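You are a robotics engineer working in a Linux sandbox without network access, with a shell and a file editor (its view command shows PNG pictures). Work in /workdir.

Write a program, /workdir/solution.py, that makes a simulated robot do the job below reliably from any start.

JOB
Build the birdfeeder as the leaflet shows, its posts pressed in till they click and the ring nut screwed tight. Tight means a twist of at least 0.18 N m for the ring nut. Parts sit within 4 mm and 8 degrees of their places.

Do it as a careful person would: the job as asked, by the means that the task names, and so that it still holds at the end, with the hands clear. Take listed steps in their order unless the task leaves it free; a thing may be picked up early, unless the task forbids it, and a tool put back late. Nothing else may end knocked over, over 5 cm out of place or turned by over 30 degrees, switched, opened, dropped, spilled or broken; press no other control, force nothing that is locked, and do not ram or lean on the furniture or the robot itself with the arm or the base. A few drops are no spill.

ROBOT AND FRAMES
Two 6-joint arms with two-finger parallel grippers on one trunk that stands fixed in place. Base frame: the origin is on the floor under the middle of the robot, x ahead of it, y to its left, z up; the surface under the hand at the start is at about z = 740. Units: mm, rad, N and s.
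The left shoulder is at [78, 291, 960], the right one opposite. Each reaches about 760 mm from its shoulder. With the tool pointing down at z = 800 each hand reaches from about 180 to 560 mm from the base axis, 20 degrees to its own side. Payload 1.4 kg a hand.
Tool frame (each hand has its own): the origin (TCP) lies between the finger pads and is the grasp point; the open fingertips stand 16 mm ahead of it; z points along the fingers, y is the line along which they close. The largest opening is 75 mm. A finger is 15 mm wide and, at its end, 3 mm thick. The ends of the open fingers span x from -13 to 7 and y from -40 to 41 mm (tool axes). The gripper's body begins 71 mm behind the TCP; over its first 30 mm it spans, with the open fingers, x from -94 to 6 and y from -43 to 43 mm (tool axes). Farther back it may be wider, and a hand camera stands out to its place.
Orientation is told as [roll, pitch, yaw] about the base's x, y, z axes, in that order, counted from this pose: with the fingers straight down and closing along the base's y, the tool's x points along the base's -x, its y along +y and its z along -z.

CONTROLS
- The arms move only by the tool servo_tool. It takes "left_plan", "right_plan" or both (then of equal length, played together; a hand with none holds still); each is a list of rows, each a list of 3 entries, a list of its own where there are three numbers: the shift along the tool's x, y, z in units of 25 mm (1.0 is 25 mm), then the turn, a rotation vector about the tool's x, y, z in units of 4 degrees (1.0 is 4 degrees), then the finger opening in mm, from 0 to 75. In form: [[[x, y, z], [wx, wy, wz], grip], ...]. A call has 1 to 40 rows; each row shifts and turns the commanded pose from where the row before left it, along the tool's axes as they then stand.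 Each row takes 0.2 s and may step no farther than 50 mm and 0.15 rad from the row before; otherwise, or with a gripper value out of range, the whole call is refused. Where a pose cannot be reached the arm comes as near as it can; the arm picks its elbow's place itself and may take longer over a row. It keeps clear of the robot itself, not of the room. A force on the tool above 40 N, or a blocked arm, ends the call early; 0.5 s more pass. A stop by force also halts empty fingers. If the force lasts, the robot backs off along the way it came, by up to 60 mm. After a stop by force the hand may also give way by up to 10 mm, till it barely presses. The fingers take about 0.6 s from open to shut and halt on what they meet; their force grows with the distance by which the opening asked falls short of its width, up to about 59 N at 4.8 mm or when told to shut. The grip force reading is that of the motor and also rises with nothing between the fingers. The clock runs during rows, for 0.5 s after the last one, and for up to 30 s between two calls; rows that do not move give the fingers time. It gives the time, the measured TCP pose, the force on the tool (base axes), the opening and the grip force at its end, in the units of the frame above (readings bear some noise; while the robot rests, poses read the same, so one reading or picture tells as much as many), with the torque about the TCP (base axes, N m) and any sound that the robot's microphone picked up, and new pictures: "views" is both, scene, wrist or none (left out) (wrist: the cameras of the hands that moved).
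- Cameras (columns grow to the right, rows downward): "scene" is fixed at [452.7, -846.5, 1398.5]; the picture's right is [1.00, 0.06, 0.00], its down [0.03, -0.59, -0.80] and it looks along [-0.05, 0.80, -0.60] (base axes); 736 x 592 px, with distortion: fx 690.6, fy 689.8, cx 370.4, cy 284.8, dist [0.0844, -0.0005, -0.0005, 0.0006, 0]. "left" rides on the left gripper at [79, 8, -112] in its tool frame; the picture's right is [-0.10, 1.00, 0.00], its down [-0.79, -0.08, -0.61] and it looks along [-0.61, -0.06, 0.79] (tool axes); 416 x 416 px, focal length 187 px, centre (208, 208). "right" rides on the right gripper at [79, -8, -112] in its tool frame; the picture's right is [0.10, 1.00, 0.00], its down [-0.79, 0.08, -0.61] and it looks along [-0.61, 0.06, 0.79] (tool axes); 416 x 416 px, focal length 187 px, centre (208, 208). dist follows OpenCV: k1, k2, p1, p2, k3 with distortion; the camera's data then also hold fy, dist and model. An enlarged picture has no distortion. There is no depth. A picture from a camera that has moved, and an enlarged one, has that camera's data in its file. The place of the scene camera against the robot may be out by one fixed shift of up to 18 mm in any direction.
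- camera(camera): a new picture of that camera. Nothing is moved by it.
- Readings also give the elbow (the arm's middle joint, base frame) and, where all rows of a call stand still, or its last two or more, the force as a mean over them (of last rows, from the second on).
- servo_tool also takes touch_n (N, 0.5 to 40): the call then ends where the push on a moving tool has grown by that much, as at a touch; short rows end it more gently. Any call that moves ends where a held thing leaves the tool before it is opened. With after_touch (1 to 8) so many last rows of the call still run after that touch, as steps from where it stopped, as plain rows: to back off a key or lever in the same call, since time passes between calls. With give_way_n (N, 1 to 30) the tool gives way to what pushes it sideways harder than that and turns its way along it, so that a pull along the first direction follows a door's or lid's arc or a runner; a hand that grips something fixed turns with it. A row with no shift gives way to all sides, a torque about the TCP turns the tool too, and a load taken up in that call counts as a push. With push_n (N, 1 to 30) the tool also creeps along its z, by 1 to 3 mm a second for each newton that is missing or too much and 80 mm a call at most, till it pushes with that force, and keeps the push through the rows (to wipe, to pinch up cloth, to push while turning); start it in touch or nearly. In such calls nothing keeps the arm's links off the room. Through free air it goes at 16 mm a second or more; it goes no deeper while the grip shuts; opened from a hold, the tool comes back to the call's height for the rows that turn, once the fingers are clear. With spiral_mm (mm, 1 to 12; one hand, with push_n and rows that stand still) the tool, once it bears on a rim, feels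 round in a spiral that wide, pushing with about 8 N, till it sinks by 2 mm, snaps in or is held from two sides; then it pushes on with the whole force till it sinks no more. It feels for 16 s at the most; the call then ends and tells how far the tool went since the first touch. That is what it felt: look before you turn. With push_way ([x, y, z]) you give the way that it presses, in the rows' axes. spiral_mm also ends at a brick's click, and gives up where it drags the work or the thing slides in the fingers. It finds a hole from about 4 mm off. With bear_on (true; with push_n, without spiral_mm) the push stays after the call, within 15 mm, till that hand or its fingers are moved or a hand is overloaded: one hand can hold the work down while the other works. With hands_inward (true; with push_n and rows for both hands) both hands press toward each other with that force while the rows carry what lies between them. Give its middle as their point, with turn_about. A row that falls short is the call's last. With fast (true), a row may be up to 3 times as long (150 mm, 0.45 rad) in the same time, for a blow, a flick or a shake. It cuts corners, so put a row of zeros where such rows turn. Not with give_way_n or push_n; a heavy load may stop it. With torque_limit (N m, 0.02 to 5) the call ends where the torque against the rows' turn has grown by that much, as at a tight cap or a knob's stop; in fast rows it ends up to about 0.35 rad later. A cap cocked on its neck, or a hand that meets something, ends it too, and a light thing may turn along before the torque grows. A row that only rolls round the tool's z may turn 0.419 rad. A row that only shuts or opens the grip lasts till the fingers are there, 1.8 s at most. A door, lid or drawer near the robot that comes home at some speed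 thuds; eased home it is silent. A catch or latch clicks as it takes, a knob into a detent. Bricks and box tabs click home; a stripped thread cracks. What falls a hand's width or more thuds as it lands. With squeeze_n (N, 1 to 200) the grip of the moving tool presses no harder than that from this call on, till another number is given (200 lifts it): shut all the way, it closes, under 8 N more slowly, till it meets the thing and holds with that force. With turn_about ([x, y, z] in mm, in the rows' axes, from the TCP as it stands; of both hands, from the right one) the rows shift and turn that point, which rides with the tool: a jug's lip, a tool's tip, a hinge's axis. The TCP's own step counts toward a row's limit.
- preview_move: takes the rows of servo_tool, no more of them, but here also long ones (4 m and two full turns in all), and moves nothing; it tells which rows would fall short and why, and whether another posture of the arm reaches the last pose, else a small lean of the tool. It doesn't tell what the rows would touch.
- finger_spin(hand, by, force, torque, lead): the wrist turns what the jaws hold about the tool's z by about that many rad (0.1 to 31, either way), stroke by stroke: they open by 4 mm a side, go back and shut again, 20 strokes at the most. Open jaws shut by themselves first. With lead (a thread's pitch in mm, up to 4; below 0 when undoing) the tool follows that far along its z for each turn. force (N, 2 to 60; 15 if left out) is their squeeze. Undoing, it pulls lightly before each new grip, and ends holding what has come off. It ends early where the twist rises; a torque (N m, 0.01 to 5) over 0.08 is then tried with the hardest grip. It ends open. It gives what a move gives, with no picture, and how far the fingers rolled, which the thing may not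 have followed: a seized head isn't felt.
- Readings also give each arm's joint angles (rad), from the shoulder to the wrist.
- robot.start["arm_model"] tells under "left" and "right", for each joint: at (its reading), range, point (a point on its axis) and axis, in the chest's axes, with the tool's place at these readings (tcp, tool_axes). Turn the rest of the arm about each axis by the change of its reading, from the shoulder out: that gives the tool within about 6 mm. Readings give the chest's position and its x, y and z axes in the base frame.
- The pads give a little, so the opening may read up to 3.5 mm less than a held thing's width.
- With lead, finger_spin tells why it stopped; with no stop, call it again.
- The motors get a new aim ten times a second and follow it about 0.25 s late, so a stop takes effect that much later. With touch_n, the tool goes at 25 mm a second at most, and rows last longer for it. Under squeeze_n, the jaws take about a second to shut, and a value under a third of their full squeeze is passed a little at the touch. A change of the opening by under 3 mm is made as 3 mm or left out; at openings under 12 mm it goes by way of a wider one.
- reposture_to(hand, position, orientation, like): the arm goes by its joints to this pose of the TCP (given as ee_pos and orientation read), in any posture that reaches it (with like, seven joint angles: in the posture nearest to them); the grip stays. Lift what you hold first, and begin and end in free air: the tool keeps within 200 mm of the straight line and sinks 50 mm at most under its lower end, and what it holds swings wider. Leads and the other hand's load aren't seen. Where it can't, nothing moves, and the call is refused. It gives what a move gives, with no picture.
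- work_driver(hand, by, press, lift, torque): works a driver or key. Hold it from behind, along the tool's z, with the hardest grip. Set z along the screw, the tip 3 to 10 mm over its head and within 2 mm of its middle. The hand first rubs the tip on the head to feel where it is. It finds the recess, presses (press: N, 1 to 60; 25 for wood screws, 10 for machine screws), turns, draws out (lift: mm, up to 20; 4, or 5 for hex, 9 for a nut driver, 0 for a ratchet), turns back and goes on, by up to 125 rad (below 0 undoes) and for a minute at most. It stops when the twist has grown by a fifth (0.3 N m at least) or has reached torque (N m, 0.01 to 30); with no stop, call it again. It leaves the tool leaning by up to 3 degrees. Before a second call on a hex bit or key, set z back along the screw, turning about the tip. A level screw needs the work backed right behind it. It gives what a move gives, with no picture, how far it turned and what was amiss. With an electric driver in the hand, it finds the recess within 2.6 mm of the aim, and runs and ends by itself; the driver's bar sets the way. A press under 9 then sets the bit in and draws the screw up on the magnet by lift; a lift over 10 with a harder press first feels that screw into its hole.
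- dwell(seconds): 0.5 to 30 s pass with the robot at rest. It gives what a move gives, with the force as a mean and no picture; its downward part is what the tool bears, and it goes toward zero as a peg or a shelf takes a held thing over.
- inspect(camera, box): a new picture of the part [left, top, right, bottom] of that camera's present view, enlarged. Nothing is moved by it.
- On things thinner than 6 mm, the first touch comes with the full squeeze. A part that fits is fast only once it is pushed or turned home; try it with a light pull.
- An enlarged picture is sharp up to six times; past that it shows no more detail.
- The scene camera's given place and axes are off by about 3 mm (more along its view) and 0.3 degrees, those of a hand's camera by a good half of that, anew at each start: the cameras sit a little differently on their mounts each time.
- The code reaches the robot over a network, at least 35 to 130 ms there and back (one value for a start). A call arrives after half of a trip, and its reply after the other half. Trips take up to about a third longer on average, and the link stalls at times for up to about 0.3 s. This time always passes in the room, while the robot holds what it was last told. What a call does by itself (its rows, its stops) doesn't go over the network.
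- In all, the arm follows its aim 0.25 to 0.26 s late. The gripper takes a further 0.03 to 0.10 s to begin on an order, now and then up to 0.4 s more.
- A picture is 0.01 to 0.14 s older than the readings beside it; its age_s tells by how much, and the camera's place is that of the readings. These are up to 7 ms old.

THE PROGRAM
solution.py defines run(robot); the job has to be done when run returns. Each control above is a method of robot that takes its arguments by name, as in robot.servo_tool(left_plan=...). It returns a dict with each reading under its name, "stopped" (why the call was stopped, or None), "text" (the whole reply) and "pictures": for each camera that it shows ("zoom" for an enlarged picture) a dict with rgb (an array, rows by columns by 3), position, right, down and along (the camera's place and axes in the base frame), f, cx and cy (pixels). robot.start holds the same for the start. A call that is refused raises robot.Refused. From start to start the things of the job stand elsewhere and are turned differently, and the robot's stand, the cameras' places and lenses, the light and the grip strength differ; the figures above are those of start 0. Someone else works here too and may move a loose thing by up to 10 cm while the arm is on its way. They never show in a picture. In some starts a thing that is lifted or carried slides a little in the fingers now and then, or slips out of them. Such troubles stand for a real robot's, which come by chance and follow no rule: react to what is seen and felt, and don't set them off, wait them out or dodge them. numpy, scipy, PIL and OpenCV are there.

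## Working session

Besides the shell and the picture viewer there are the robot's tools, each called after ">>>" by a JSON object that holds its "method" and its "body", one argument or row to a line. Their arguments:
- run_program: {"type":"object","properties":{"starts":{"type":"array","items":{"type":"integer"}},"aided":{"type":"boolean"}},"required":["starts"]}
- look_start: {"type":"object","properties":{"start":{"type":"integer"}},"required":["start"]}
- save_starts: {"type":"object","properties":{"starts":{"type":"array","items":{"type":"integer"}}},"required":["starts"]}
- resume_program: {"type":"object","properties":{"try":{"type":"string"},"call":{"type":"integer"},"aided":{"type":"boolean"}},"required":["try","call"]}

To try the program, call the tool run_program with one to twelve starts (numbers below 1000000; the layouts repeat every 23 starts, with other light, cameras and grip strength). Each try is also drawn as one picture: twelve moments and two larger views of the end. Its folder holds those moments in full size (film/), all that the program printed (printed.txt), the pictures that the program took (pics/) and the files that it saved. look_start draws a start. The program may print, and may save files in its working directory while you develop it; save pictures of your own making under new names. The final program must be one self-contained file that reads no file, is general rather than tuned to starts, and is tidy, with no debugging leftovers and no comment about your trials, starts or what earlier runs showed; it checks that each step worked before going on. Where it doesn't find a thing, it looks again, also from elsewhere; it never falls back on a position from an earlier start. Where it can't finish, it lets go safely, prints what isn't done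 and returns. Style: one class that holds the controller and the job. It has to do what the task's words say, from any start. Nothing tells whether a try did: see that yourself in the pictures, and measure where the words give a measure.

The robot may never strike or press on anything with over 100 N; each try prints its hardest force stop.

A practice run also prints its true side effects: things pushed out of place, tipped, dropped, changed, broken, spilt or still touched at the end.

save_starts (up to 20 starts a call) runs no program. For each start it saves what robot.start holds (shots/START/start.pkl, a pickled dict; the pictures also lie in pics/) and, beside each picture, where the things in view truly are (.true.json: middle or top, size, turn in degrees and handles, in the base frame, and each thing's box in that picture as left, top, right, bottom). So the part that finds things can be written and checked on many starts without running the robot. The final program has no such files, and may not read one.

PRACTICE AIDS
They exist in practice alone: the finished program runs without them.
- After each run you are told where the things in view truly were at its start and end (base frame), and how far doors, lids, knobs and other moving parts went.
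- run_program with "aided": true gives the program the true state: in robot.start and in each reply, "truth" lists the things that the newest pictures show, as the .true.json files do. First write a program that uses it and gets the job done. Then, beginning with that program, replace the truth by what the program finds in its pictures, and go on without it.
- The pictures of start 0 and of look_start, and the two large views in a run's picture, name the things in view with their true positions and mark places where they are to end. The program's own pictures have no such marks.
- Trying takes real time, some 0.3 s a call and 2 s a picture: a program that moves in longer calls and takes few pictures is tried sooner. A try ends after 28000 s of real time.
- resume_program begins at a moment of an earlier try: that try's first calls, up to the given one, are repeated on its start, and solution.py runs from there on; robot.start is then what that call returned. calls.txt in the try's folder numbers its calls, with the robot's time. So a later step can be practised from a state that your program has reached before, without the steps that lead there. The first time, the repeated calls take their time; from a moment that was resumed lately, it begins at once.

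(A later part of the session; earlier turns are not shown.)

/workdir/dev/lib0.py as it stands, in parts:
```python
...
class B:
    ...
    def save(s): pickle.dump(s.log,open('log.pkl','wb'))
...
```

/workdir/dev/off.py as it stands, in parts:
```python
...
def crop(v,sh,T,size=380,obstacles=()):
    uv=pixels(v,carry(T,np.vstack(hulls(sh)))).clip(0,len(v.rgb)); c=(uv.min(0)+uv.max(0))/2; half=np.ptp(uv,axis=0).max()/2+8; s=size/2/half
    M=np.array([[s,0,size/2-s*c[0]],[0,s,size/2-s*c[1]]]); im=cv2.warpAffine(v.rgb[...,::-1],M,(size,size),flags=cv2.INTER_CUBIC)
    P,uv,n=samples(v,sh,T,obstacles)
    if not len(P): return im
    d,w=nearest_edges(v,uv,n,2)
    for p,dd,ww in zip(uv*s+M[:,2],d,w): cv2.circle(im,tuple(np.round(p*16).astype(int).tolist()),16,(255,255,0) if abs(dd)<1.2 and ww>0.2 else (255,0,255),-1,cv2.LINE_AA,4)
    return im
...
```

```bash
cd /workdir; ls; ls runs | tail -15; wc -l src/*; grep -n "RAISED\|left the tool\|BUG" runs/064_start71/log.txt | head -40
```

```text
__pycache__
build.sh
dev
feas.sh
idst.py
mm.py
mont.py
mv.py
pics
resume.txt
runs
sc.py
shots
sl.sh
sm.py
solution.py
src
start0
sv.py
top.sh
062_start22
062_start35
063_start22
064_start36
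064_start38
064_start40
064_start41
064_start43
064_start45
064_start70
064_start71
064_start73
064_start76
064_start78
064_start79
   197 src/a_geom.py
   276 src/b_models.py
   330 src/c_vision.py
   236 src/d_plan.py
   458 src/e_class.py
   448 src/f_job.py
    84 src/g_nut.py
   232 src/h_main.py
  2261 total
253:[232 360s 529w]    reply {'stopped': 'stopped in row 14 (left hand): the held thing left the tool; the commanded pose is now the measured one', 'heard': 'thud'} []
254:[232 365s 529w] line_up RAISED the left arm was stopped on its way
255:[232 365s 529w] line_up RAISED the left arm was stopped on its way
256:[232 365s 529w] install RAISED the left arm was stopped on its way
317:[357 579s 728w] install RAISED a post cannot be found
381:[488 807s 950w] install RAISED a post cannot be found
442:[611 1017s 1163w] install RAISED a post cannot be found
505:[738 1241s 1379w] install RAISED a post cannot be found
567:[866 1475s 1588w] install RAISED a post cannot be found
632:[999 1710s 1786w] install RAISED a post cannot be found
```

```bash
cd /workdir; cat src/h_main.py
```

```text
    # ------------------------------------------------------------ the whole job

    def detour(self, thing, places, least=-np.inf):
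        """The best way to bring a thing to where it can be taken on to the places with more than the least merit.
        A perch that stands on its head is only tipped over."""
        relays = []
        if thing.pose[2, 2] < -0.9:
            tipped = shift(z=16) @ thing.pose @ shift(z=36) @ about(0, radians([-40, 40])) @ shift(z=-36)
            return self.plan([thing], inv(self.base.pose) @ tipped)
        for arm in self.arms:
            spots, onward = self.stopovers(thing, places, arm)
            count = min((onward > least).sum(), 150 if fallen(thing) else 40)
            relays.append(self.plan([thing], spots[:count], bonus=onward[:count], arms=[arm]))
        return max(relays, key=lambda plan: plan.value)

    def eased(self, plan):
        """The plan or, if it would stretch the arm out, a detour after which the part can be gripped better."""
        thing, elbow = plan.thing, joints_for(plan.arm.model, self.base.pose @ plan.place @ plan.grip)[2]
        if elbow < 0.68 and thing.holder is None and thing.takes < 2:
            detour = self.detour(thing, plan.place @ KINDS[thing.kind].turns, plan.value + 4)
            return detour if detour.thing else plan
        return plan

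    def choose(self, kind):
        """What to do next with a part of this kind. The far and the awkward seats are filled first, and a part
        is kept back for a seat that it can only be taken to once the other parts are out of the way.
        A part that has fallen over goes first, while there is a choice of seats."""
        loose, places = [thing for thing in self.all_of(kind) if thing.holder is not self.base], self.places(kind)
        urgent = [thing for thing in loose if fallen(thing)]
        askew = [thing for thing in loose if self.on_feeder(thing)]
        plans = [self.plan(askew or ([] if urgent else loose), turns, kind) for turns in places]
        kept = [self.plan(loose, turns, kind, without=loose).thing
                for turns, plan in zip(places, plans) if not plan.thing and not urgent + askew]
        free = [thing for thing in loose if not any(thing is other for other in kept)]
        for options in [self.plan(free, turns, kind) for turns in places if len(free) < len(loose)], plans:
            if any(plan.thing for plan in options):
                return self.eased(min((plan for plan in options if plan.thing),
                                      key=lambda plan: plan.value - 0.05 * (self.base.pose @ plan.place)[0, 3]))
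        for thing in askew or urgent or [thing for thing in loose if thing.holder is None]:
            detour = self.detour(thing, np.vstack(places))
            if detour.thing:
                return detour
        for thing in loose:
            thing.lost = thing.holder is None
        raise RuntimeError('the %s cannot be brought to its place' % kind)

    def redirect(self, plan, places, kind=None, bonus=0):
        """Sends the load to the best of the places, now that it is known how it lies in the fingers."""
        value, release = place_merits(plan.arm.model, plan.thing.grip[None], np.array([plan.width]),
                                      self.base.pose @ places, self.obstacles(), kind)
        value = value[0] + bonus + self.whim(len(places))
        if np.isfinite(value).any():
            plan.place, plan.release, plan.relay = places[value.argmax()], release[0, value.argmax()], kind is None
        return np.isfinite(value).any()

    def replan(self, plan, kind):
        """Chooses anew where the load is to go: to a seat if it is of this kind or, if that keeps failing,
        to where it can be taken afresh. A pane cannot be laid down."""
        if plan.thing.kind == kind:
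            places = np.vstack(self.places(kind))
            if (self.failures < 4 or kind == 'pane') and self.redirect(plan, places, kind) or kind == 'pane':
                return
            spots, onward = self.stopovers(plan.thing, places, plan.arm)
            if self.redirect(plan, spots, bonus=onward):
                return
        self.redirect(plan, self.free_spots(plan.thing))

    def put_in(self, plan):
        """Brings the load into its seat; a cup needs no pushing. What slips out over its seat may fall into it."""
        kind = plan.thing.kind
        try:
            self.line_up(plan)
            self.enter(plan)
            if kind != 'cup':
                self.lower(plan)
        except RuntimeError:
            if self.holding(plan) or norm(self.offset(plan)[:2]) > 40:
                raise
        clicked = kind == 'post' and self.holding(plan) and any(self.press(plan) for _ in range(3))
        self.let_go(plan)
        if not clicked:
            self.confirm(plan)

    def in_the_way(self, way):
        """The things that the feeder would meet if it were shifted so."""
        def room(thing, share):
            balls = placed_balls(inv(shift(*share * way) @ self.base.pose) @ thing.pose, balls_of(SHAPES[thing.kind]))
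            return (distance(SHAPES['base'], balls[:, :3]) - balls[:, 3]).min()

        return [thing for thing in self.things[1:] if thing.holder is None and not thing.lost
                and min(room(thing, share) for share in (0.3, 0.65, 1)) < min(room(thing, 0) - 1, 6)]

    def rim_grip(self, way):
        """The best arm and grip on the base's rim for shifting the feeder so."""
        tools = self.base.pose @ RIM_GRIPS
        ends = (tools, self.obstacles()), (shift(*way) @ tools, self.obstacles(None, *self.whole(self.base)[1]))
        value = np.array([np.min([merit(arm.model, shift(z=height) @ end, RIM_OPENING, obstacles)
                                  for end, obstacles in ends for height in (0, 25, HOVER)], 0) for arm in self.arms])
        value += self.whim(len(tools)) - np.abs(np.cross((tools - self.base.pose)[:, :3, 3], unit(way))[:, 2]) / 20
        if not np.isfinite(value).any():
            raise RuntimeError('the rim of the base cannot be reached')
        arm, grip = np.unravel_index(value.argmax(), value.shape)
        return self.arms[arm], RIM_GRIPS[grip]

    def draw(self, way):
        """Shifts the feeder over the table by its rim."""
        arm, grip = self.rim_grip(way)
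        self.park(self.other(arm))
        arm.opening = RIM_OPENING
        self.travel(arm, self.base.pose @ shift(z=HOVER) @ grip)
        self.move(self.base, self.base_seen(arm, grip[:3, 3]))
        for height in (18, 0):
            self.step(arm, self.base.pose @ shift(z=height) @ grip)
        self.set_fingers(arm, 0, 30)
        self.play(arm, [arm.aim] * 2)
        if not 11 < self.width(arm) < 19:
            raise RuntimeError('the rim of the base was not gripped well')
        start = self.tool(arm)
        self.glide(arm, shift(*way) @ arm.aim, 4)
        self.move(self.base, shift(*(self.tool(arm) - start)[:2, 3]) @ self.base.pose)
        self.set_fingers(arm, RIM_OPENING)
        self.reach(arm, shift(z=HOVER) @ self.tool(arm), 12)
        self.find_base(arm)

    def draw_nearer(self, urgent):
        """Draws the feeder toward the robot if there is room. If it is urgent, parts in the way are laid aside."""
        ways = [np.array([-share * self.too_far(), aside, 0])
                for share in (1, 0.8, 0.6) for aside in (0, -15, 15, -30, 30)]
        way = min(ways, key=lambda way: sum(1 if thing.kind in KINDS else 9 for thing in self.in_the_way(way)))
        for thing in self.in_the_way(way):
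            plan = urgent and thing.kind in KINDS and self.plan([thing], self.free_spots(thing))
            if not plan or not plan.thing:
                return
            self.take(plan)
            self.set_down(plan)
        self.draw(way)

    def install(self, kind):
        """Takes a part of this kind and brings it to its seat, or to where it can be taken better."""
        if not self.places(kind):
            return
        if self.failures:
            self.find_base(self.free_arm(self.base.pose[:3, 3]))
        if any(arm.load for arm in self.arms):
            self.replan(self.task, kind)
        else:
            lost = [thing for thing in self.things if thing.lost]
            if not self.search(['base', 'rack', kind], lost[0].pose[:2, 3] if lost else (400, 0)):
                raise RuntimeError('a %s cannot be found' % kind)
            if self.too_far() and self.failures < 4:
                self.draw_nearer(kind == 'perch')
            self.task = self.choose(kind)
            self.take(self.task)
        aloft = self.task.place[2, 3] > 100
        (self.put_in if not self.task.relay else self.hand_over if aloft else self.set_down)(self.task)

    def fill(self, kind):
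        """Fills all the seats for this kind of part."""
        for _ in range(2 * len(seats(kind)) + 5):
            if not self.places(kind):
                return
            self.persist(self.install, kind)
        raise GivenUp()

    def fasten(self):
        """Screws the nut tight. After setbacks, first makes sure of the feeder and that the nut is still on it."""
        if self.failures:
            self.find_base(self.free_arm(self.base.pose[:3, 3]))
        if self.failures > 1 and self.all_of('nut'):
            self.strayed(self.all_of('nut')[0])
        self.fill('nut')
        self.screw(self.all_of('nut')[0])

    def withdraw(self):
        """Lays down what a hand still holds, if need be right below it, and brings both hands clear."""
        plan = self.task
        if any(arm.load for arm in self.arms):
            if self.failures < 3 and self.redirect(plan, self.free_spots(plan.thing)):
                self.park(self.other(plan.arm))
                self.set_down(plan)
            else:
                self.reach(plan.arm, rested(plan.thing.kind, self.load_pose(plan.arm)) @ plan.thing.grip, 6, touch_n=10)
                plan.place, plan.relay = inv(self.base.pose) @ self.load_pose(plan.arm), True
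                self.let_go(plan)
        for arm in self.arms:
            self.park(arm)

    def recover(self):
        """Brings the hands into free air after a step has failed, and notes a load that is gone."""
        for arm in self.arms:
            thing = arm.load
            if thing and not self.holding(self.task):
                thing.pose, thing.lost = rested(thing.kind, self.load_pose(arm)), True
                thing.grip = arm.load = None
            elif thing and norm((thing.grip - self.task.grip)[:3, 3]) > 12:
                thing.grip = self.task.grip
            if not arm.load and arm.opening < 1 < self.width(arm):
                self.set_fingers(arm, opening_for(self.width(arm)))
            rise = arm.free_height - self.tool(arm)[2, 3]
            if rise > 10:
                self.reach(arm, shift(z=rise) @ self.tool(arm), 10, touch_n=20)

    def persist(self, step, *arguments):
        """Tries a step till it works, and gives up after several setbacks."""
        for self.failures in range(7):
            try:
                return step(*arguments)
            except (RuntimeError, ValueError, IndexError, cv2.error, self.robot.Refused) as trouble:
                print('Setback: %s.' % trouble)
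                self.recover()
        raise GivenUp()

    def build(self):
        try:
            self.persist(self.survey)
            for kind in KINDS:
                self.fill(kind)
            self.persist(self.fasten)
        except GivenUp:
            self.flaws += ['%d of the parts "%s" not put in' % (len(self.places(kind)), kind)
                           for kind in KINDS if self.places(kind)] if self.all_of('base') else ['nothing is built']
            self.flaws.append('the ring nut is not screwed tight')
        try:
            self.persist(self.withdraw)
        except GivenUp:
            self.flaws.append('the hands are not drawn back')
        print('Not done: %s.' % '; '.join(self.flaws) if self.flaws else 'The birdfeeder is built.')


def run(robot):
    Builder(robot).build()
```

```bash
cd /workdir; sed -n 215,320p runs/064_start71/log.txt | cut -c1-220
```

```text
[205 324s 470w]   fit fit_feeder base q0.96 401 [-0.42  0.33 -0.13 -0.   -0.    0.04]
[206 324s 471w]   fit fit_feeder base q0.88 267 [-0.07  0.04  0.02 -0.01  0.01 -0.02]
[206 324s 471w]   seen None [-1.32 -0.44 15.09] rot [ 0.08 -0.14 -0.17] F [-3.7, -2.1, -0.4] lag [ 0.03 -1.56  0.52] w 17.3
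[207 326s 473w]     step<aim_at_mouth [-1.84 -0.85 17.23] rot [-0.11 -0.08 -0.18] F [-0.3, -0.3, 1.6] lag [-0.31 -0.11 -0.95] w 17.3
[207 326s 473w] measure_load 
[208 326s 474w]   fit fit_feeder base q0.96 405 [ 0.17 -0.3  -0.14 -0.    0.01 -0.03]
[209 326s 475w]   fit fit_feeder base q0.89 276 [ 0.01  0.08  0.01 -0.   -0.    0.03]
[209 326s 475w]   seen None [-0.34 -0.64 17.66] rot [ 0.05 -0.04 -0.12] F [-0.3, -0.3, 1.6] lag [-0.68 -1.02 -1.28] w 17.3
[210 328s 478w]     glide<enter [-1.66 -0.15  5.61] rot [ 0.02  0.02 -0.08] F [-5.5, -4.6, 0.1] lag [-0.01 -0.01 -0.  ] w 17.3
[210 328s 478w]   -> None
[210 328s 478w] lower 
[211 329s 480w]     glide<lower [-1.   -0.26  0.39] rot [ 0.02  0.02 -0.08] F [0.4, 0.2, 5.8] lag [-0.26 -0.62 -2.38] w 17.3
[211 329s 480w]   -> None
[211 329s 480w] press 
[212 330s 483w]     creep<press [-0.54  0.65 -0.9 ] rot [ 0.28  0.18 -0.28] F [-5.4, -4.9, 7.1] lag [-4.   -5.39 -8.61] w 17.3
[213 331s 485w]     creep<press [-1.19  0.59 -1.61] rot [ 0.16  0.16 -0.21] F [2.0, 0.3, 11.6] lag [ -8.96 -10.8  -15.88] w 17.3
[214 331s 488w]    reply {'heard': 'snap'} []
[214 333s 488w]     creep<press [-2.88  1.47 -3.72] rot [-0.08  0.45 -0.2 ] F [-5.5, -4.3, 11.3] lag [-13.31 -15.36 -21.2 ] w 17.3
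[215 335s 491w]     glide<press [-0.02  0.72 -0.61] rot [ 0.29  0.26 -0.03] F [-6.1, -4.7, 0.8] lag [ 0.04 -1.22 -1.38] w 17.3
[215 335s 491w]   -> True
[215 335s 491w] let_go 
[218 338s 495w]   -> None
[218 338s 495w] CHECKPOINT placed post
[218 338s 495w] install post
[218 338s 495w] search ['base', 'rack', 'post'] 
[218 338s 495w] plan   post
[218 338s 495w]   plan left v9.8 [ 534.28 -112.86] 0/55/0 -> [45. 45.] -10/54/0 rel 0.0 grip [ -3.81  -0.01 113.92]
[218 338s 495w] plan   post
[218 338s 496w]   plan right v10.4 [ 534.07 -182.86] 0/35/0 -> [-45.  45.] 79/35/0 rel 0.0 grip [ -2.45  -0.03 116.13]
[218 338s 496w] take 
[219 344s 500w] grasp 
[221 350s 507w]   fit measure rack q0.81 213 [-1.36  0.64  0.53  0.02 -0.07  0.35]
[221 350s 508w]   fit measure post q0.80 64 [-0.01 -0.07  0.01 -0.15 -0.21  0.01]
[224 352s 511w]   fit measure rack q0.70 179 [-1.45 -0.09  0.22  0.27  0.65  0.13]
[224 352s 511w]   fit measure post q0.71 47 [-0.01 -0.08  0.04 -0.22 -0.16  0.14]
[229 358s 517w]   held 17.3 [ 0.22  0.   -2.03 -0.   -0.    0.  ]
[231 360s 521w] line_up 
[231 360s 521w] line_up 
[232 360s 529w]    reply {'stopped': 'stopped in row 14 (left hand): the held thing left the tool; the commanded pose is now the measured one', 'heard': 'thud'} []
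[232 365s 529w] line_up RAISED the left arm was stopped on its way
[232 365s 529w] line_up RAISED the left arm was stopped on its way
[232 365s 529w] install RAISED the left arm was stopped on its way
[232 365s 529w] CHECKPOINT trouble
[234 365s 530w] TROUBLE the left arm was stopped on its way []
[234 365s 530w] install post
[234 365s 530w] find_base left
[236 367s 532w]   fit find_base base q0.77 845 [ 1.34 -1.05  0.06  0.04 -0.06 -0.19]
[236 367s 533w]   -> None
[236 367s 533w] search ['base', 'rack', 'post'] 
[237 369s 534w] scan left ['post']
[239 371s 537w] scan left ['post']
[241 375s 542w] scan left ['post']
[243 378s 545w] scan left ['post']
[245 381s 548w] scan left ['post']
[247 384s 552w] scan left ['post']
[250 391s 558w] scan right ['post']
[252 394s 561w] scan right ['post']
[255 400s 567w] scan left ['post']
[257 403s 570w] scan left ['post']
[260 410s 576w] scan right ['post']
[263 417s 582w] scan left ['post']
[265 419s 584w] scan left ['post']
[267 424s 588w] scan left ['post']
[269 426s 590w] scan left ['post']
[272 433s 595w] scan right ['post']
[274 436s 597w] scan right ['post']
[276 439s 601w] scan right ['post']
[279 446s 606w] scan left ['post']
[282 451s 611w] scan right ['post']
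[284 454s 614w] scan right ['post']
[286 456s 616w] scan right ['post']
[288 458s 619w] scan right ['post']
[290 461s 621w] scan right ['post']
[292 465s 624w] scan right ['post']
[294 467s 627w] scan right ['post']
[296 469s 629w] scan right ['post']
[299 476s 635w] scan left ['post']
[301 478s 637w] scan left ['post']
[303 481s 640w] scan left ['post']
[305 484s 642w] scan left ['post']
[307 486s 645w] scan left ['post']
[309 489s 647w] scan left ['post']
[311 493s 650w] scan left ['post']
[314 501s 657w] scan right ['post']
[316 504s 660w] scan right ['post']
[319 511s 666w] scan left ['post']
[321 515s 670w] scan left ['post']
[324 522s 678w] scan right ['post']
[327 530s 684w] scan left ['post']
[329 532s 686w] scan left ['post']
[331 535s 689w] scan left ['post']
[334 541s 693w] scan right ['post']
[336 544s 696w] scan right ['post']
[339 550s 701w] scan left ['post']
[342 557s 707w] scan right ['post']
[344 560s 709w] scan right ['post']
[346 563s 713w] scan right ['post']
[348 565s 714w] scan right ['post']
[350 568s 717w] scan right ['post']
[352 572s 720w] scan right ['post']
[354 574s 722w] scan right ['post']
[356 579s 727w] scan right ['post']
[357 579s 728w] install RAISED a post cannot be found
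[357 579s 728w] CHECKPOINT trouble
[359 579s 729w] TROUBLE a post cannot be found []
[359 579s 729w] install post
```

```bash
cd /workdir; cat src/e_class.py
```

```text
# ---------------------------------------------------------------- the job

class GivenUp(Exception):
    pass


class Builder:
    """Moves the arms, keeps track of the parts and builds the feeder. A step that fails raises RuntimeError."""

    def __init__(self, robot):
        self.robot, self.reading = robot, robot.start
        self.random = np.random.default_rng(0)
        self.things, self.glimpses, self.flaws, self.arms = [], [], [], []
        self.task = self.datum = None
        self.clicks = self.failures = 0
        for name, side in (('left', 1), ('right', -1)):
            arm = Record(name=name, side=side, plain=arm_model(side), model=arm_model(side), opening=75.0,
                         load=None, parked=False, free_height=TABLE, table=None, sightings=[])
            arm.aim = arm.read = read_pose(robot.start, name)
            arm.mount = arm.first_mount = arm.told_mount = inv(arm.read) @ camera_pose(robot.start['pictures'][name])
            self.arms.append(arm)

    # ------------------------------------------------------------ where things are

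    def note(self, reply):
        self.reading = reply
        self.clicks += 'snap' in reply.get('heard', '')
        for arm in self.arms:
            arm.read = read_pose(reply, arm.name)

    def joints(self, arm):
        return joints_for(arm.plain, arm.read)

    def tool(self, arm):
        return links(arm.model, self.joints(arm))[3]

    def width(self, arm):
        return self.reading[arm.name + '_width']

    def carried(self, arm, *without):
        """Balls that cover the hand and its load, in the tool's frame."""
        balls = hand_balls(arm.side, max(self.width(arm), arm.opening))
        if arm.load is None or any(arm.load is thing for thing in without):
            return balls
        return np.vstack([balls, placed_balls(inv(arm.load.grip), balls_of(SHAPES[arm.load.kind]))])

    def balls(self, arm, *without):
        return arm_balls(arm.model, self.joints(arm), self.carried(arm, *without))

    def other(self, arm):
        return self.arms[arm is self.arms[0]]

    def free_arm(self, point):
        """The arm on the point's side, unless it has a load."""
        arm = self.arms[int(point[1] < 0)]
        return self.other(arm) if arm.load else arm

    def all_of(self, kind):
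        return [thing for thing in self.things if thing.kind == kind and not thing.lost]

    @property
    def base(self):
        return self.things[0]

    def on_feeder(self, thing):
        return np.abs(carry(inv(self.base.pose) @ thing.pose, SHAPES[thing.kind].middle)[:2]).max() < 115

    def places(self, kind):
        """For each seat for this kind of part that is still empty, the poses in which a part fits it."""
        taken = [thing.pose[:2, 3] for thing in self.all_of(kind) if thing.holder is self.base]
        return [seat @ KINDS[kind].turns for seat in seats(kind)
                if all(norm((self.base.pose @ seat)[:2, 3] - spot) > 10 for spot in taken)]

    def too_far(self):
        """By how much the feeder should come nearer for its empty seats to be within reach."""
        excess = max([(self.base.pose @ turns)[0, 0, 3] - FARTHEST for turns in self.places('perch')], default=0)
        return excess + 20 if excess > 0 else 0

    def missing(self):
        return [kind for kind, count in COUNTS.items() if len(self.all_of(kind)) < count]

    def add(self, kind, where, holder=None):
        """Notes a thing that was found, which may be one that had been lost."""
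        lost = [thing for thing in self.things if thing.kind == kind and thing.lost]
        if lost:
            lost[0].holder = None
            return self.move(lost[0], where)
        thing = Record(kind=kind, pose=where, holder=holder, grip=None, lost=False, takes=0)
        self.things.insert(0 if kind == 'base' else len(self.things), thing)
        for part, places in RACK_PLACES.items() if kind == 'rack' else ():
            for place in places:
                self.add(part, where @ place, thing)

    def move(self, thing, where):
        """Notes that a thing, with all that it holds, stands at where."""
        for part in self.things:
            if part.holder is thing:
                part.pose = where @ inv(thing.pose) @ part.pose
        thing.pose, thing.lost = where, False

    def standing(self, *without):
        """The things that stand about, as (shape, pose)."""
        return [(SHAPES[thing.kind], thing.pose) for thing in self.things
                if thing.grip is None and not thing.lost and not (thing.holder or thing).lost
                and not any(thing is other for other in without)]

    def screens(self, *without):
        """What may hide things from a camera."""
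        return self.standing(*without) + [(CHEST, np.eye(4))]

    def whole(self, thing, kinds=KINDS):
        """A thing's shape together with the parts of these kinds that it holds, and all of these things."""
        parts = [part for part in self.things if part.holder is thing and part.kind in kinds]
        shapes = [(SHAPES[part.kind], inv(thing.pose) @ part.pose) for part in parts]
        return joined(SHAPES[thing.kind], *shapes), [thing] + parts

    def firm(self):
        """The shape of what stands firmly in the feeder and guides the next part, and the things that it covers."""
        kinds = [part.kind for part in self.things if part.holder is self.base]
        if 'roof' in kinds:
            return CAPPED_CROWN if 'washer' in kinds else CROWN, self.whole(self.base, set(kinds) - {'nut'})[1]
        return self.whole(self.base, ('post', 'frame'))

    def expected(self, kind):
        """The shape that a missing thing of this kind should show."""
        lost = [thing for thing in self.things if thing.kind == kind and thing.lost]
        return self.whole(lost[0])[0] if lost else FULL_RACK if kind == 'rack' else SHAPES[kind]

    def obstacles(self, arm=None, *without):
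        """What the arms must keep clear of; for one arm, the other arm too."""
        shapes = [shape for kind, shape in UNSEEN.items() if not self.all_of(kind)]
        lost = [(SHAPES[thing.kind], thing.pose) for thing in self.things if thing.lost or (thing.holder or thing).lost]
        if arm:
            balls = self.balls(self.other(arm), *without)
            shapes.append(shape_of(*(lathe(x, y, z - r, z + r, r, r) for x, y, z, r in balls)))
        return self.screens(*without) + lost + [(shape, np.eye(4)) for shape in shapes]

    # ------------------------------------------------------------ moving

    def play(self, arm, aims, pace=48.0, **options):
        """Sends the hand through commanded poses, by at most pace mm a row. Returns whether it was stopped short."""
        poses, arm.parked = [arm.aim], False
        for aim in aims:
            start, step = poses[-1], gap(poses[-1], aim)
            count = int(max(norm(step[:3]) / pace, norm(step[3:]) / 0.14)) + 1
            poses += [nudged(start, step * k / count, start[:3, 3]) for k in range(1, count + 1)]
        for first in range(0, len(poses) - 1, 40):
            part = np.array(poses[first:first + 41])
            rows = [[list(step[:3, 3] / 25), list(turn_of(step) / radians(4)), float(arm.opening)]
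                    for step in inv(part[:-1]) @ part[1:]]
            self.note(self.robot.servo_tool(**{arm.name + '_plan': rows}, **options))
            arm.aim = part[-1]
            if self.reading['stopped'] or 'out of reach' in self.reading['text']:
                arm.aim = abreast(part[0], part[-1], arm.read) if "row's line" in self.reading['text'] else arm.read
                return True
        return False

    def glide(self, arm, aim, pace=20.0, **options):
        """Moves the commanded pose straight to aim."""
        return self.play(arm, [aim], pace, **options)

    def aim_for(self, arm, tool):
        return links(arm.plain, joints_for(arm.model, tool))[3]

    def reach(self, arm, tool, pace=20.0, **options):
        """Moves the hand straight to a true pose."""
        return self.glide(arm, self.aim_for(arm, tool), pace, **options)

    def creep(self, arm, step, rows=3):
        """Moves the commanded joints slowly by a step."""
        start = joints_for(arm.plain, arm.aim)
        return self.play(arm, links(arm.plain, np.linspace(start, start + step, rows + 1)[1:])[3])

    def lack(self, arm, tool):
        return joints_for(arm.model, tool) - self.joints(arm)

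    def step(self, arm, tool, rise=0.0, gain=1.0):
        """Moves briskly to a true pose, making up for the arm's lag. The joints stick least if the
        hand is on its way down already, or else rises first."""
        if norm((arm.aim - arm.read)[:3, 3]) > 20:
            raise RuntimeError('the %s hand is held back' % arm.name)
        aim = links(arm.plain, joints_for(arm.plain, arm.aim) + gain * self.lack(arm, tool))[3]
        change = gap(arm.aim, shift(z=rise) @ aim)
        if norm(change[:3]) > 35 or norm(change[3:]) > 0.1:
            self.glide(arm, shift(z=max(rise, 8)) @ aim, 12)
        if self.play(arm, [shift(z=height) @ aim for height in ((rise, rise, rise / 2, 0) if rise else (0,))]):
            raise RuntimeError('the %s hand met something' % arm.name)

    def travel(self, arm, tool):
        """Takes the hand and its load to a true pose, round whatever is in the way. As the robot takes
        only shifts, the note of its commanded pose is then drawn a little toward the reading."""
        corners = route(arm.model, self.joints(arm), joints_for(arm.model, tool), self.carried(arm),
                        self.obstacles(arm), self.random)
        if corners is None:
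            raise RuntimeError('there is no free way for the %s hand' % arm.name)
        aims = links(arm.plain, np.vstack([np.linspace(a, b, 200) for a, b in zip(corners, corners[1:])]))[3]
        steps = inv(aims[:-1]) @ aims[1:]
        effort = np.maximum(norm(steps[:, :3, 3], axis=1) / 36, norm(turn_of(steps), axis=1) / 0.125)
        effort = np.r_[0, np.cumsum(effort)]
        to_corner = np.abs(effort[:, None] - np.r_[effort[::200], effort[-1]]).min(1)
        rows = np.r_[0, np.cumsum(np.diff(effort) / np.minimum(0.25 + 0.75 * to_corner[1:], 1))]
        picks = np.searchsorted(rows, np.linspace(0, rows[-1], int(rows[-1]) + 2)[1:]).clip(0, len(aims) - 1)
        slack, arm.free_height = gap(arm.aim, aims[0]), TABLE
        if norm(slack[:3]) > 8 or norm(slack[3:]) > 0.02:
            self.glide(arm, aims[0])
        if self.play(arm, aims[np.r_[picks, -1]]):
            raise RuntimeError('the %s arm was stopped on its way' % arm.name)
        arm.free_height = tool[2, 3]
        if not arm.load:
            arm.aim = nudged(arm.aim, gap(arm.aim, arm.read) / 4, arm.aim[:3, 3])

    def set_fingers(self, arm, opening, squeeze=200):
        arm.opening = opening
        self.play(arm, [arm.aim], squeeze_n=squeeze)

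    def park(self, arm):
        if not arm.parked:
            self.travel(arm, parking(arm.side))
            arm.parked = True

    # ------------------------------------------------------------ looking

    def look(self, arm, points=None):
        """A picture from the hand's camera, enlarged round the points if any are given."""
        if points is None:
            picture = self.robot.camera(camera=arm.name)['pictures'][arm.name]
        else:
            spots = pixels(self.lens(arm), points).clip(0, PICTURE)
            half = np.clip(np.ptp(spots, axis=0).max() / 2 + 4, PICTURE / 12, PICTURE / 2)
            middle = ((spots.min(0) + spots.max(0)) / 2).clip(half, PICTURE - half)
            box = np.r_[middle - half, middle + half].clip(0, PICTURE)
            picture = self.robot.inspect(camera=arm.name, box=[float(side) for side in box])['pictures']['zoom']
        arm.read = camera_pose(picture) @ inv(arm.told_mount)
        own, other = placed_balls(self.tool(arm), hand_balls(arm.side, self.width(arm))), self.other(arm)
        return view_of(picture, self.tool(arm) @ arm.mount, np.vstack([own, self.balls(other, other.load)]))

    def lens(self, arm):
        whole = self.robot.start['pictures'][arm.name]
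        return Record(camera=self.tool(arm) @ arm.mount, f=whole['f'], centre=(whole['cx'], whole['cy']))

    def look_at(self, arm, kind, poses, margin):
        """An enlarged picture of a thing that has one of these poses, give or take the margin."""
        corners = np.vstack(hulls(FULL_RACK if kind == 'rack' else SHAPES[kind]))
        if kind == 'base':
            corners = corners[corners[:, 2] <= RIM]
        corners = carry(np.array(poses), corners).reshape(-1, 3)
        return self.look(arm, np.vstack([corners + (margin * i, margin * j, 0) for i, j in CORNERS]))

    def gazes(self, arm, point, distances, tilts=range(-10, 40, 15), asides=(0,), alone=False):
        """Free poses from which the hand's camera has the point above the fingertips, the nearest first.
        If alone, the other arm is left out of account."""
        azimuth = np.arctan2(point[1] - 300 * arm.side, point[0] - 60)
        heading, tilt, far, aside = np.array(list(product(radians(range(-80, 81, 20)), radians(tilts),
                                                          distances, asides))).T
        seen = arm.mount[:3, 3] + far[:, None] * unit(np.outer(aside, (0, 1, 0)) + (-0.24, 0, 0.97))
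        tools = shift(*point) @ pointing(azimuth + heading, tilt) @ shift(*-seen.T)
        eyes = (tools @ arm.mount)[:, :3, 3]
        good = merit(arm.model, tools, 75, self.obstacles(None if alone else arm) + [(LEAFLET, np.eye(4))], 25) > 20
        good &= tools[:, 2, 3] > TABLE + 100
        for shape, where in self.screens(*self.all_of('base')):
            if shape.high[2] > 100:
                unhidden = good & ~hidden(shape, carry(inv(where), point), carry(inv(where), eyes), 6)
                good = unhidden if unhidden.any() else good
        tools = tools[good]
        return tools[np.argsort(norm((joints_for(arm.model, tools) - self.joints(arm)) * LEVERS, axis=1))]

    def face(self, arm, point, distances, variety=1):
        """Brings the empty hand to look at a point, from one of so many poses. Returns whether it can."""
        tools = self.gazes(arm, point, distances)[:variety]
        if len(tools):
            arm.opening = 75.0
            self.travel(arm, self.random.choice(tools))
        return len(tools) > 0

    def patches(self, view, table, kind):
        """Guesses at things of this kind in the view, apart from the things that are known.
        A painted part also shows on the wood of the base or the rack."""
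        masks, free = colours(view, table)
        known = np.zeros(free.shape, np.uint8)
        for shape, where in self.standing():
            for corners in hulls(shape):
                if kind not in PAINTED or np.ptp(corners[:, :2], axis=0).max() < 200:
                    spots = pixels(view, carry(where, corners)).clip(-2000, 2000)
                    cv2.fillConvexPoly(known, cv2.convexHull(np.int32(spots)), 1)
        known = cv2.dilate(known, np.ones((int(view.f / 45) | 1,) * 2, np.uint8)) > 0
        solids = hulls(self.expected(kind))[{'rack': slice(1, None), 'perch': slice(3)}.get(kind, slice(None))]
        return guesses(view, masks[kind] & ~known, free & ~known, solids, attitudes(kind)) if solids else []

    def identify(self, arm, kind, guesses):
        """Looks closely at the guesses for a patch. Returns the fit if such a thing truly is there."""
        view = self.look_at(arm, kind, [guess.pose for guess in guesses], 12)
        patches = self.patches(view, arm.table, kind)
        if not patches:
            return None
        starts, eye = [option.pose for option in patches[0]], view.camera[:3, 3]
        shape, views = self.expected(kind), [shadowless(view) if kind == 'nut' else view]
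        dropped = kind in PAINTED and any(thing.lost and thing.takes for thing in self.things)
        depth, tilt = {'nut': (3, 10), 'base': (10, 3), 'rack': (10, 3)}.get(kind, (4, 3 if dropped else 1.5))
        if kind == 'base':
            starts = starts[0] @ yaws(360, 90)
        elif dropped:
            starts += [shift(*(eye - carry(start, shape.middle)) * RACK_TOP / (eye[2] - TABLE)) @ start
                       for start in starts if kind != 'perch' or start[2, 2] < 0.7]

        def proof(result):
            sunk = dropped and clearance(placed_balls(result.pose, balls_of(shape) * (1, 1, 1, 0)), self.standing()) < -5
            return 0 if sunk else result.count * result.quality ** 2

        spread = (12, 12, depth, tilt, tilt, 8)
        found = max((fit(views, shape, start, spread, self.screens(), 14, reaches=FAR) for start in starts), key=proof)
        if (dropped or kind in UNSEEN) and found.quality < 0.8 and patches[0][0].score > 0.5:
            found = max((locate(views, shape, start, spread, self.screens(), shape.middle, 12 if dropped else 45)
                         for start in starts), key=proof)
        found.score = patches[0][0].score
        middle = carry(found.pose, SHAPES[kind].middle)
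        score, quality = {'nut': (0.6, 0.45), 'base': (0.3, 0.68), 'rack': (0.3, 0.72)}.get(kind, (0.3, 0.62))
        likely = found.score > score and found.quality > quality - 0.06 * dropped and proof(found)
        apart = clearance(np.r_[middle, 0][None, None], self.standing())[0] > 1
        if not (likely and apart and within_reach(middle) and found.count > len(shape.edges) / 4):
            return None
        again = any(kind == other and norm(middle - spot) < 12 and norm(eye - place) > 60
                    for other, spot, place in self.glimpses)
        self.glimpses.append((kind, middle, eye))
        return found if again or kind in UNSEEN or found.score * found.quality > 0.5 - 0.06 * dropped else None

    def scan(self, arm, kinds):
        """Adds the things of these kinds that the hand's camera can make out from where it is."""
        view = self.look(arm)
        arm.table = table_tint(view)
        for kind in kinds:
            for options in self.patches(view, arm.table, kind)[:COUNTS[kind] + 1]:
                middle = carry(options[0].pose, SHAPES[kind].middle)
                near = norm((middle - view.camera[:3, 3])[:2]) < 1.7 * (view.camera[2, 3] - TABLE)
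                if kind in self.missing() and options[0].score > 0.25 and within_reach(middle) and near:
                    found = self.identify(arm, kind, options)
                    if found:
                        self.add(kind, found.pose)
        return view

    def search(self, kinds, near=(400, 0)):
        """Looks over the table, beginning near a place, till no thing of these kinds is missing."""
        spots = [np.array([x, y, TABLE]) for x in (240, 400, 560, 700) for y in range(-525, 526, 150)]
        for variety in (1, 30):
            unseen = list(spots)
            while unseen and set(kinds) & set(self.missing()):
                unseen.sort(key=lambda spot: norm(spot[:2] - near))
                spot = unseen.pop(0)
                arm = self.free_arm(spot)
                self.park(self.other(arm))
                if self.face(arm, spot, (270, 320, 380, 450), variety):
                    view = self.scan(arm, [kind for kind in self.missing() if kind in kinds])
                    unseen = [spot for spot in unseen if norm(spot - view.camera[:3, 3]) > 400 or not in_sight(
                        view, spot + [(70 * i, 70 * j, 40) for i, j in CORNERS], self.standing()).all()]
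        return not set(kinds) & set(self.missing())

    # ------------------------------------------------------------ calibrating

    def calibrate_mount(self, arm):
        """Finds the camera's true place on the hand from its view of the fingers."""
        tool = self.tool(arm)
        view = self.look(arm, carry(tool, [(7, -48, 16), (7, 48, 16), (7, 0, -30)]))
        view.camera, view.balls = arm.mount, view.balls[:0]
        found = fit([view], fingers_shape(self.width(arm)), np.eye(4), (3, 3, 3, 0.15, 0.15, 0.15),
                    search=14, anchor=np.zeros(3), reaches=FAR)
        if found.quality > 0.75:
            arm.mount = arm.first_mount = inv(found.pose) @ arm.mount
        return found.quality > 0.75

    def calibrate(self, arm, landmark, count):
        """Finds how the arm truly stands against its readings, from views of a thing on the table."""
        self.park(self.other(arm))
        shape = SHAPES[landmark.kind]
        sightings, tried = [], [self.joints(arm)]
        while len(sightings) < count and len(tried) < 3 * count:
            middle = carry(landmark.pose, (*shape.middle[:2], 20))
            tools = self.gazes(arm, middle, (250, 300, 360), range(-10, 60, 15))
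            if not len(tools):
                break
            joints = joints_for(arm.model, tools)
            novelty = norm((joints[:, None] - tried) * (1, 1, 1, 1, 1, 0.5), axis=2).min(1)
            choice = (novelty - np.linspace(0, 0.3, len(tools))).argmax() if len(tried) > 1 else 0
            self.travel(arm, tools[choice])
            tried.append(joints[choice])
            view = self.look_at(arm, landmark.kind, [landmark.pose], 15 if sightings or arm.sightings else 40)
            found = locate([view], shape, landmark.pose, (20, 20, 20, 4, 4, 4), self.standing(landmark), shape.middle,
                           15 if sightings else 50, 0.7)
            if found.quality < 0.5:
                self.refind(landmark, arm)
            if found.quality < 0.7 or found.count < len(shape.edges) / 3:
                continue
            spread = 0.5 if landmark is self.base else 1.2
            sightings.append((self.joints(arm), inv(view.camera) @ found.pose, len(arm.sightings), spread))
            model, mount, misses = calibration(arm.side, arm.first_mount, arm.sightings + sightings, self.datum)
            if misses[len(arm.sightings):].max() > 4.5 * spread:
                sightings = []
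                self.move(landmark, level(found.pose))
            else:
                arm.model, arm.mount = model, mount
                self.move(landmark, level(self.tool(arm) @ mount @ sightings[-1][1]))
        arm.sightings += sightings
        return len(sightings) == count

    def refind(self, thing, arm):
        """Looks for a thing that isn't where it was."""
        thing.lost = True
        self.scan(arm, [thing.kind])
        if not self.search([thing.kind], thing.pose[:2, 3]):
            raise RuntimeError('the %s cannot be found' % thing.kind)

    def strayed(self, thing):
        """Looks all over the table for a thing that can't be made out in its place. Returns whether it lies there."""
        thing.lost = True
        try:
            self.search([thing.kind], thing.pose[:2, 3])
            return not thing.lost
        finally:
            thing.lost = False

    def find_base(self, arm):
        """Finds the feeder anew from afar, in case it has been moved."""
        shape, parts = self.whole(self.base)
        for variety in (1, 10, 30, 30):
            if self.face(arm, carry(self.base.pose, (0, 0, 60)), (330, 400, 470), variety):
                view = self.look(arm, carry(self.base.pose, padded(np.array([(0, 0, 60)]), 170)))
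                found = locate([view], shape, level(self.base.pose), (40, 40, 4, 1.3, 1.3, 12), self.screens(*parts),
                               shape.middle, 110, 0.72)
                if found.quality > 0.68 and found.count > 80:
                    return self.move(self.base, found.pose)
            self.park(self.other(arm))
        self.strayed(self.base)

    def survey(self):
        """Finds the parts, and calibrates both arms against the base."""
        self.datum = None
        for arm in self.arms:
            arm.model, arm.mount, arm.sightings = arm.plain, arm.first_mount, []
            self.park(arm)
            for heading in (0.8, -0.3, 1.2):
                if self.calibrate_mount(arm):
                    break
                self.travel(arm, shift(250, 440 * arm.side, 1030) @ pointing(heading * arm.side, 0.1))
        if not self.search(['base', 'rack']):
            raise RuntimeError('the base and the rack cannot be found')
        left, right = self.arms
        for arm in (right, left):
            if not self.calibrate(arm, self.base, 7):
                raise RuntimeError('the base cannot be seen well')
            if arm is right:
                self.datum = self.base.pose
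        self.park(left)
        self.find_base(right)
        if norm(gap(self.datum, self.base.pose)[:2]) > 6:
            raise RuntimeError('the base was moved while the arms were being calibrated')
        self.calibrate(right, self.all_of('rack')[0], 3)
        self.search(['frame', 'roof'], (450, 400))
        for thing in (self.all_of('frame') + self.all_of('roof'))[:1]:
            self.calibrate(self.free_arm(thing.pose[:3, 3]), thing, 3)
        self.search(COUNTS, (300, 500))
```

```bash
cd /workdir; ls runs/064_start71 runs/064_start71/film; tail -5 runs/064_start71/printed.txt
```

```text
runs/064_start71:
calls.txt
film
film.png
log.txt
moves.pkl
pics
printed.txt
solution.py
state
v

runs/064_start71/film:
00_0s.png
01_65s.png
02_108s.png
03_172s.png
04_280s.png
05_391s.png
06_612s.png
07_801s.png
08_989s.png
09_1224s.png
10_1433s.png
11_1721s.png
Setback: a post cannot be found.
Setback: a post cannot be found.
Setback: a post cannot be found.
Setback: a post cannot be found.
Not done: 2 of the parts "post" not put in; 4 of the parts "pane" not put in; 2 of the parts "cup" not put in; 4 of the parts "perch" not put in; 1 of the parts "frame" not put in; 1 of the parts "roof" not put in; 1 of the parts "washer" not put in; 1 of the parts "nut" not put in; the ring nut is not screwed tight.
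```

View /workdir/runs/064_start71/film.png

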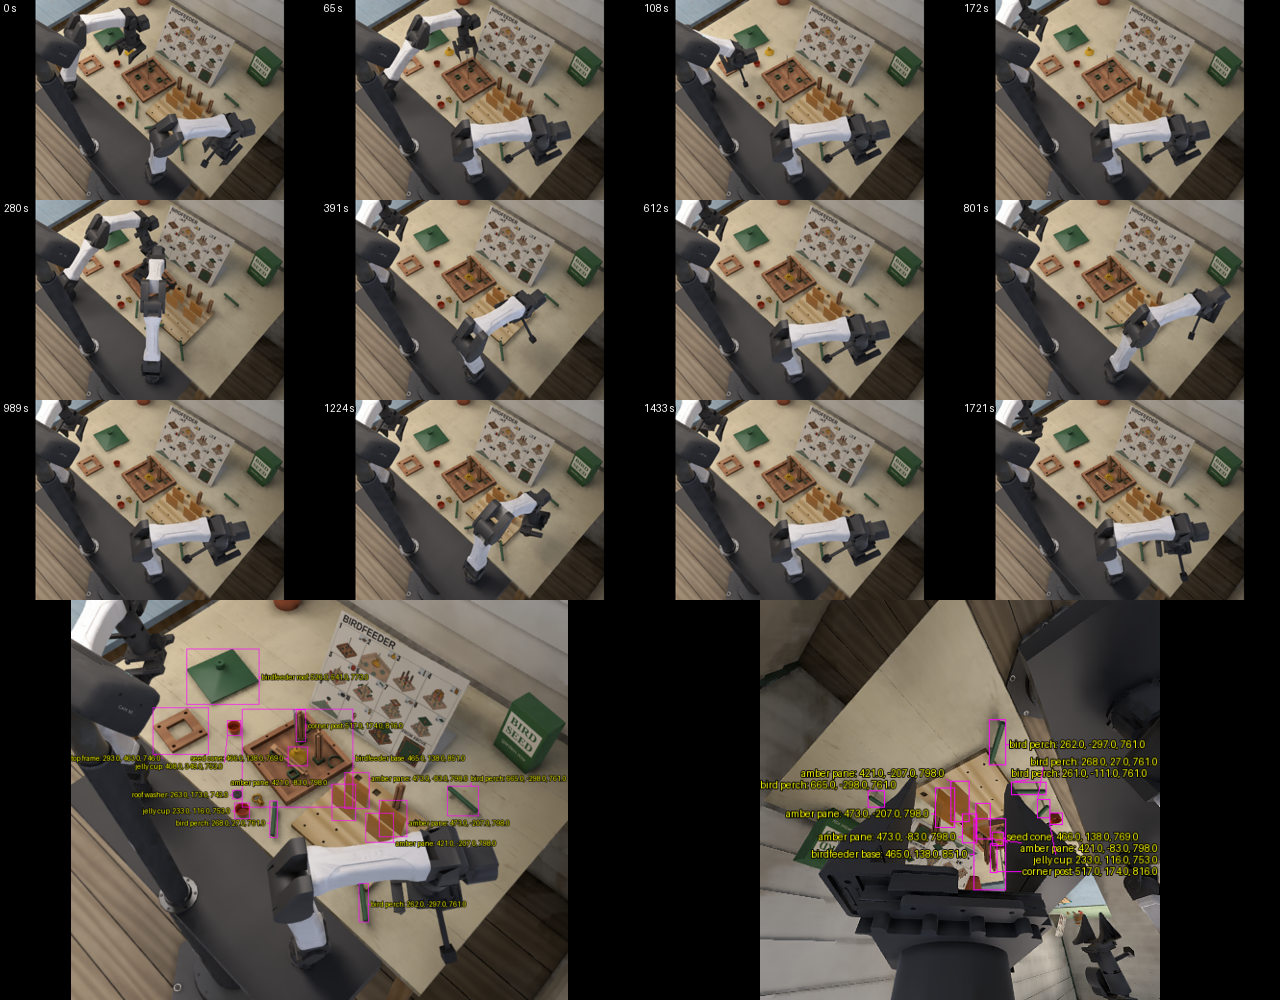

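```bash
cd /workdir; ls runs/064_start71/v | awk -F_ '$1>=229 && $1<=262' | tr '\n' ' '; python3 -c "
from PIL import Image
a=Image.open('runs/064_start71/film/06_612s.png'); print(a.size)
a.crop((220,120,560,400)).resize((1360,1120),Image.LANCZOS).save('pics/b.png')"
```

```text
0236_find_base_base_0.jpg 0236_find_base_base_0.pkl (640, 400)
```

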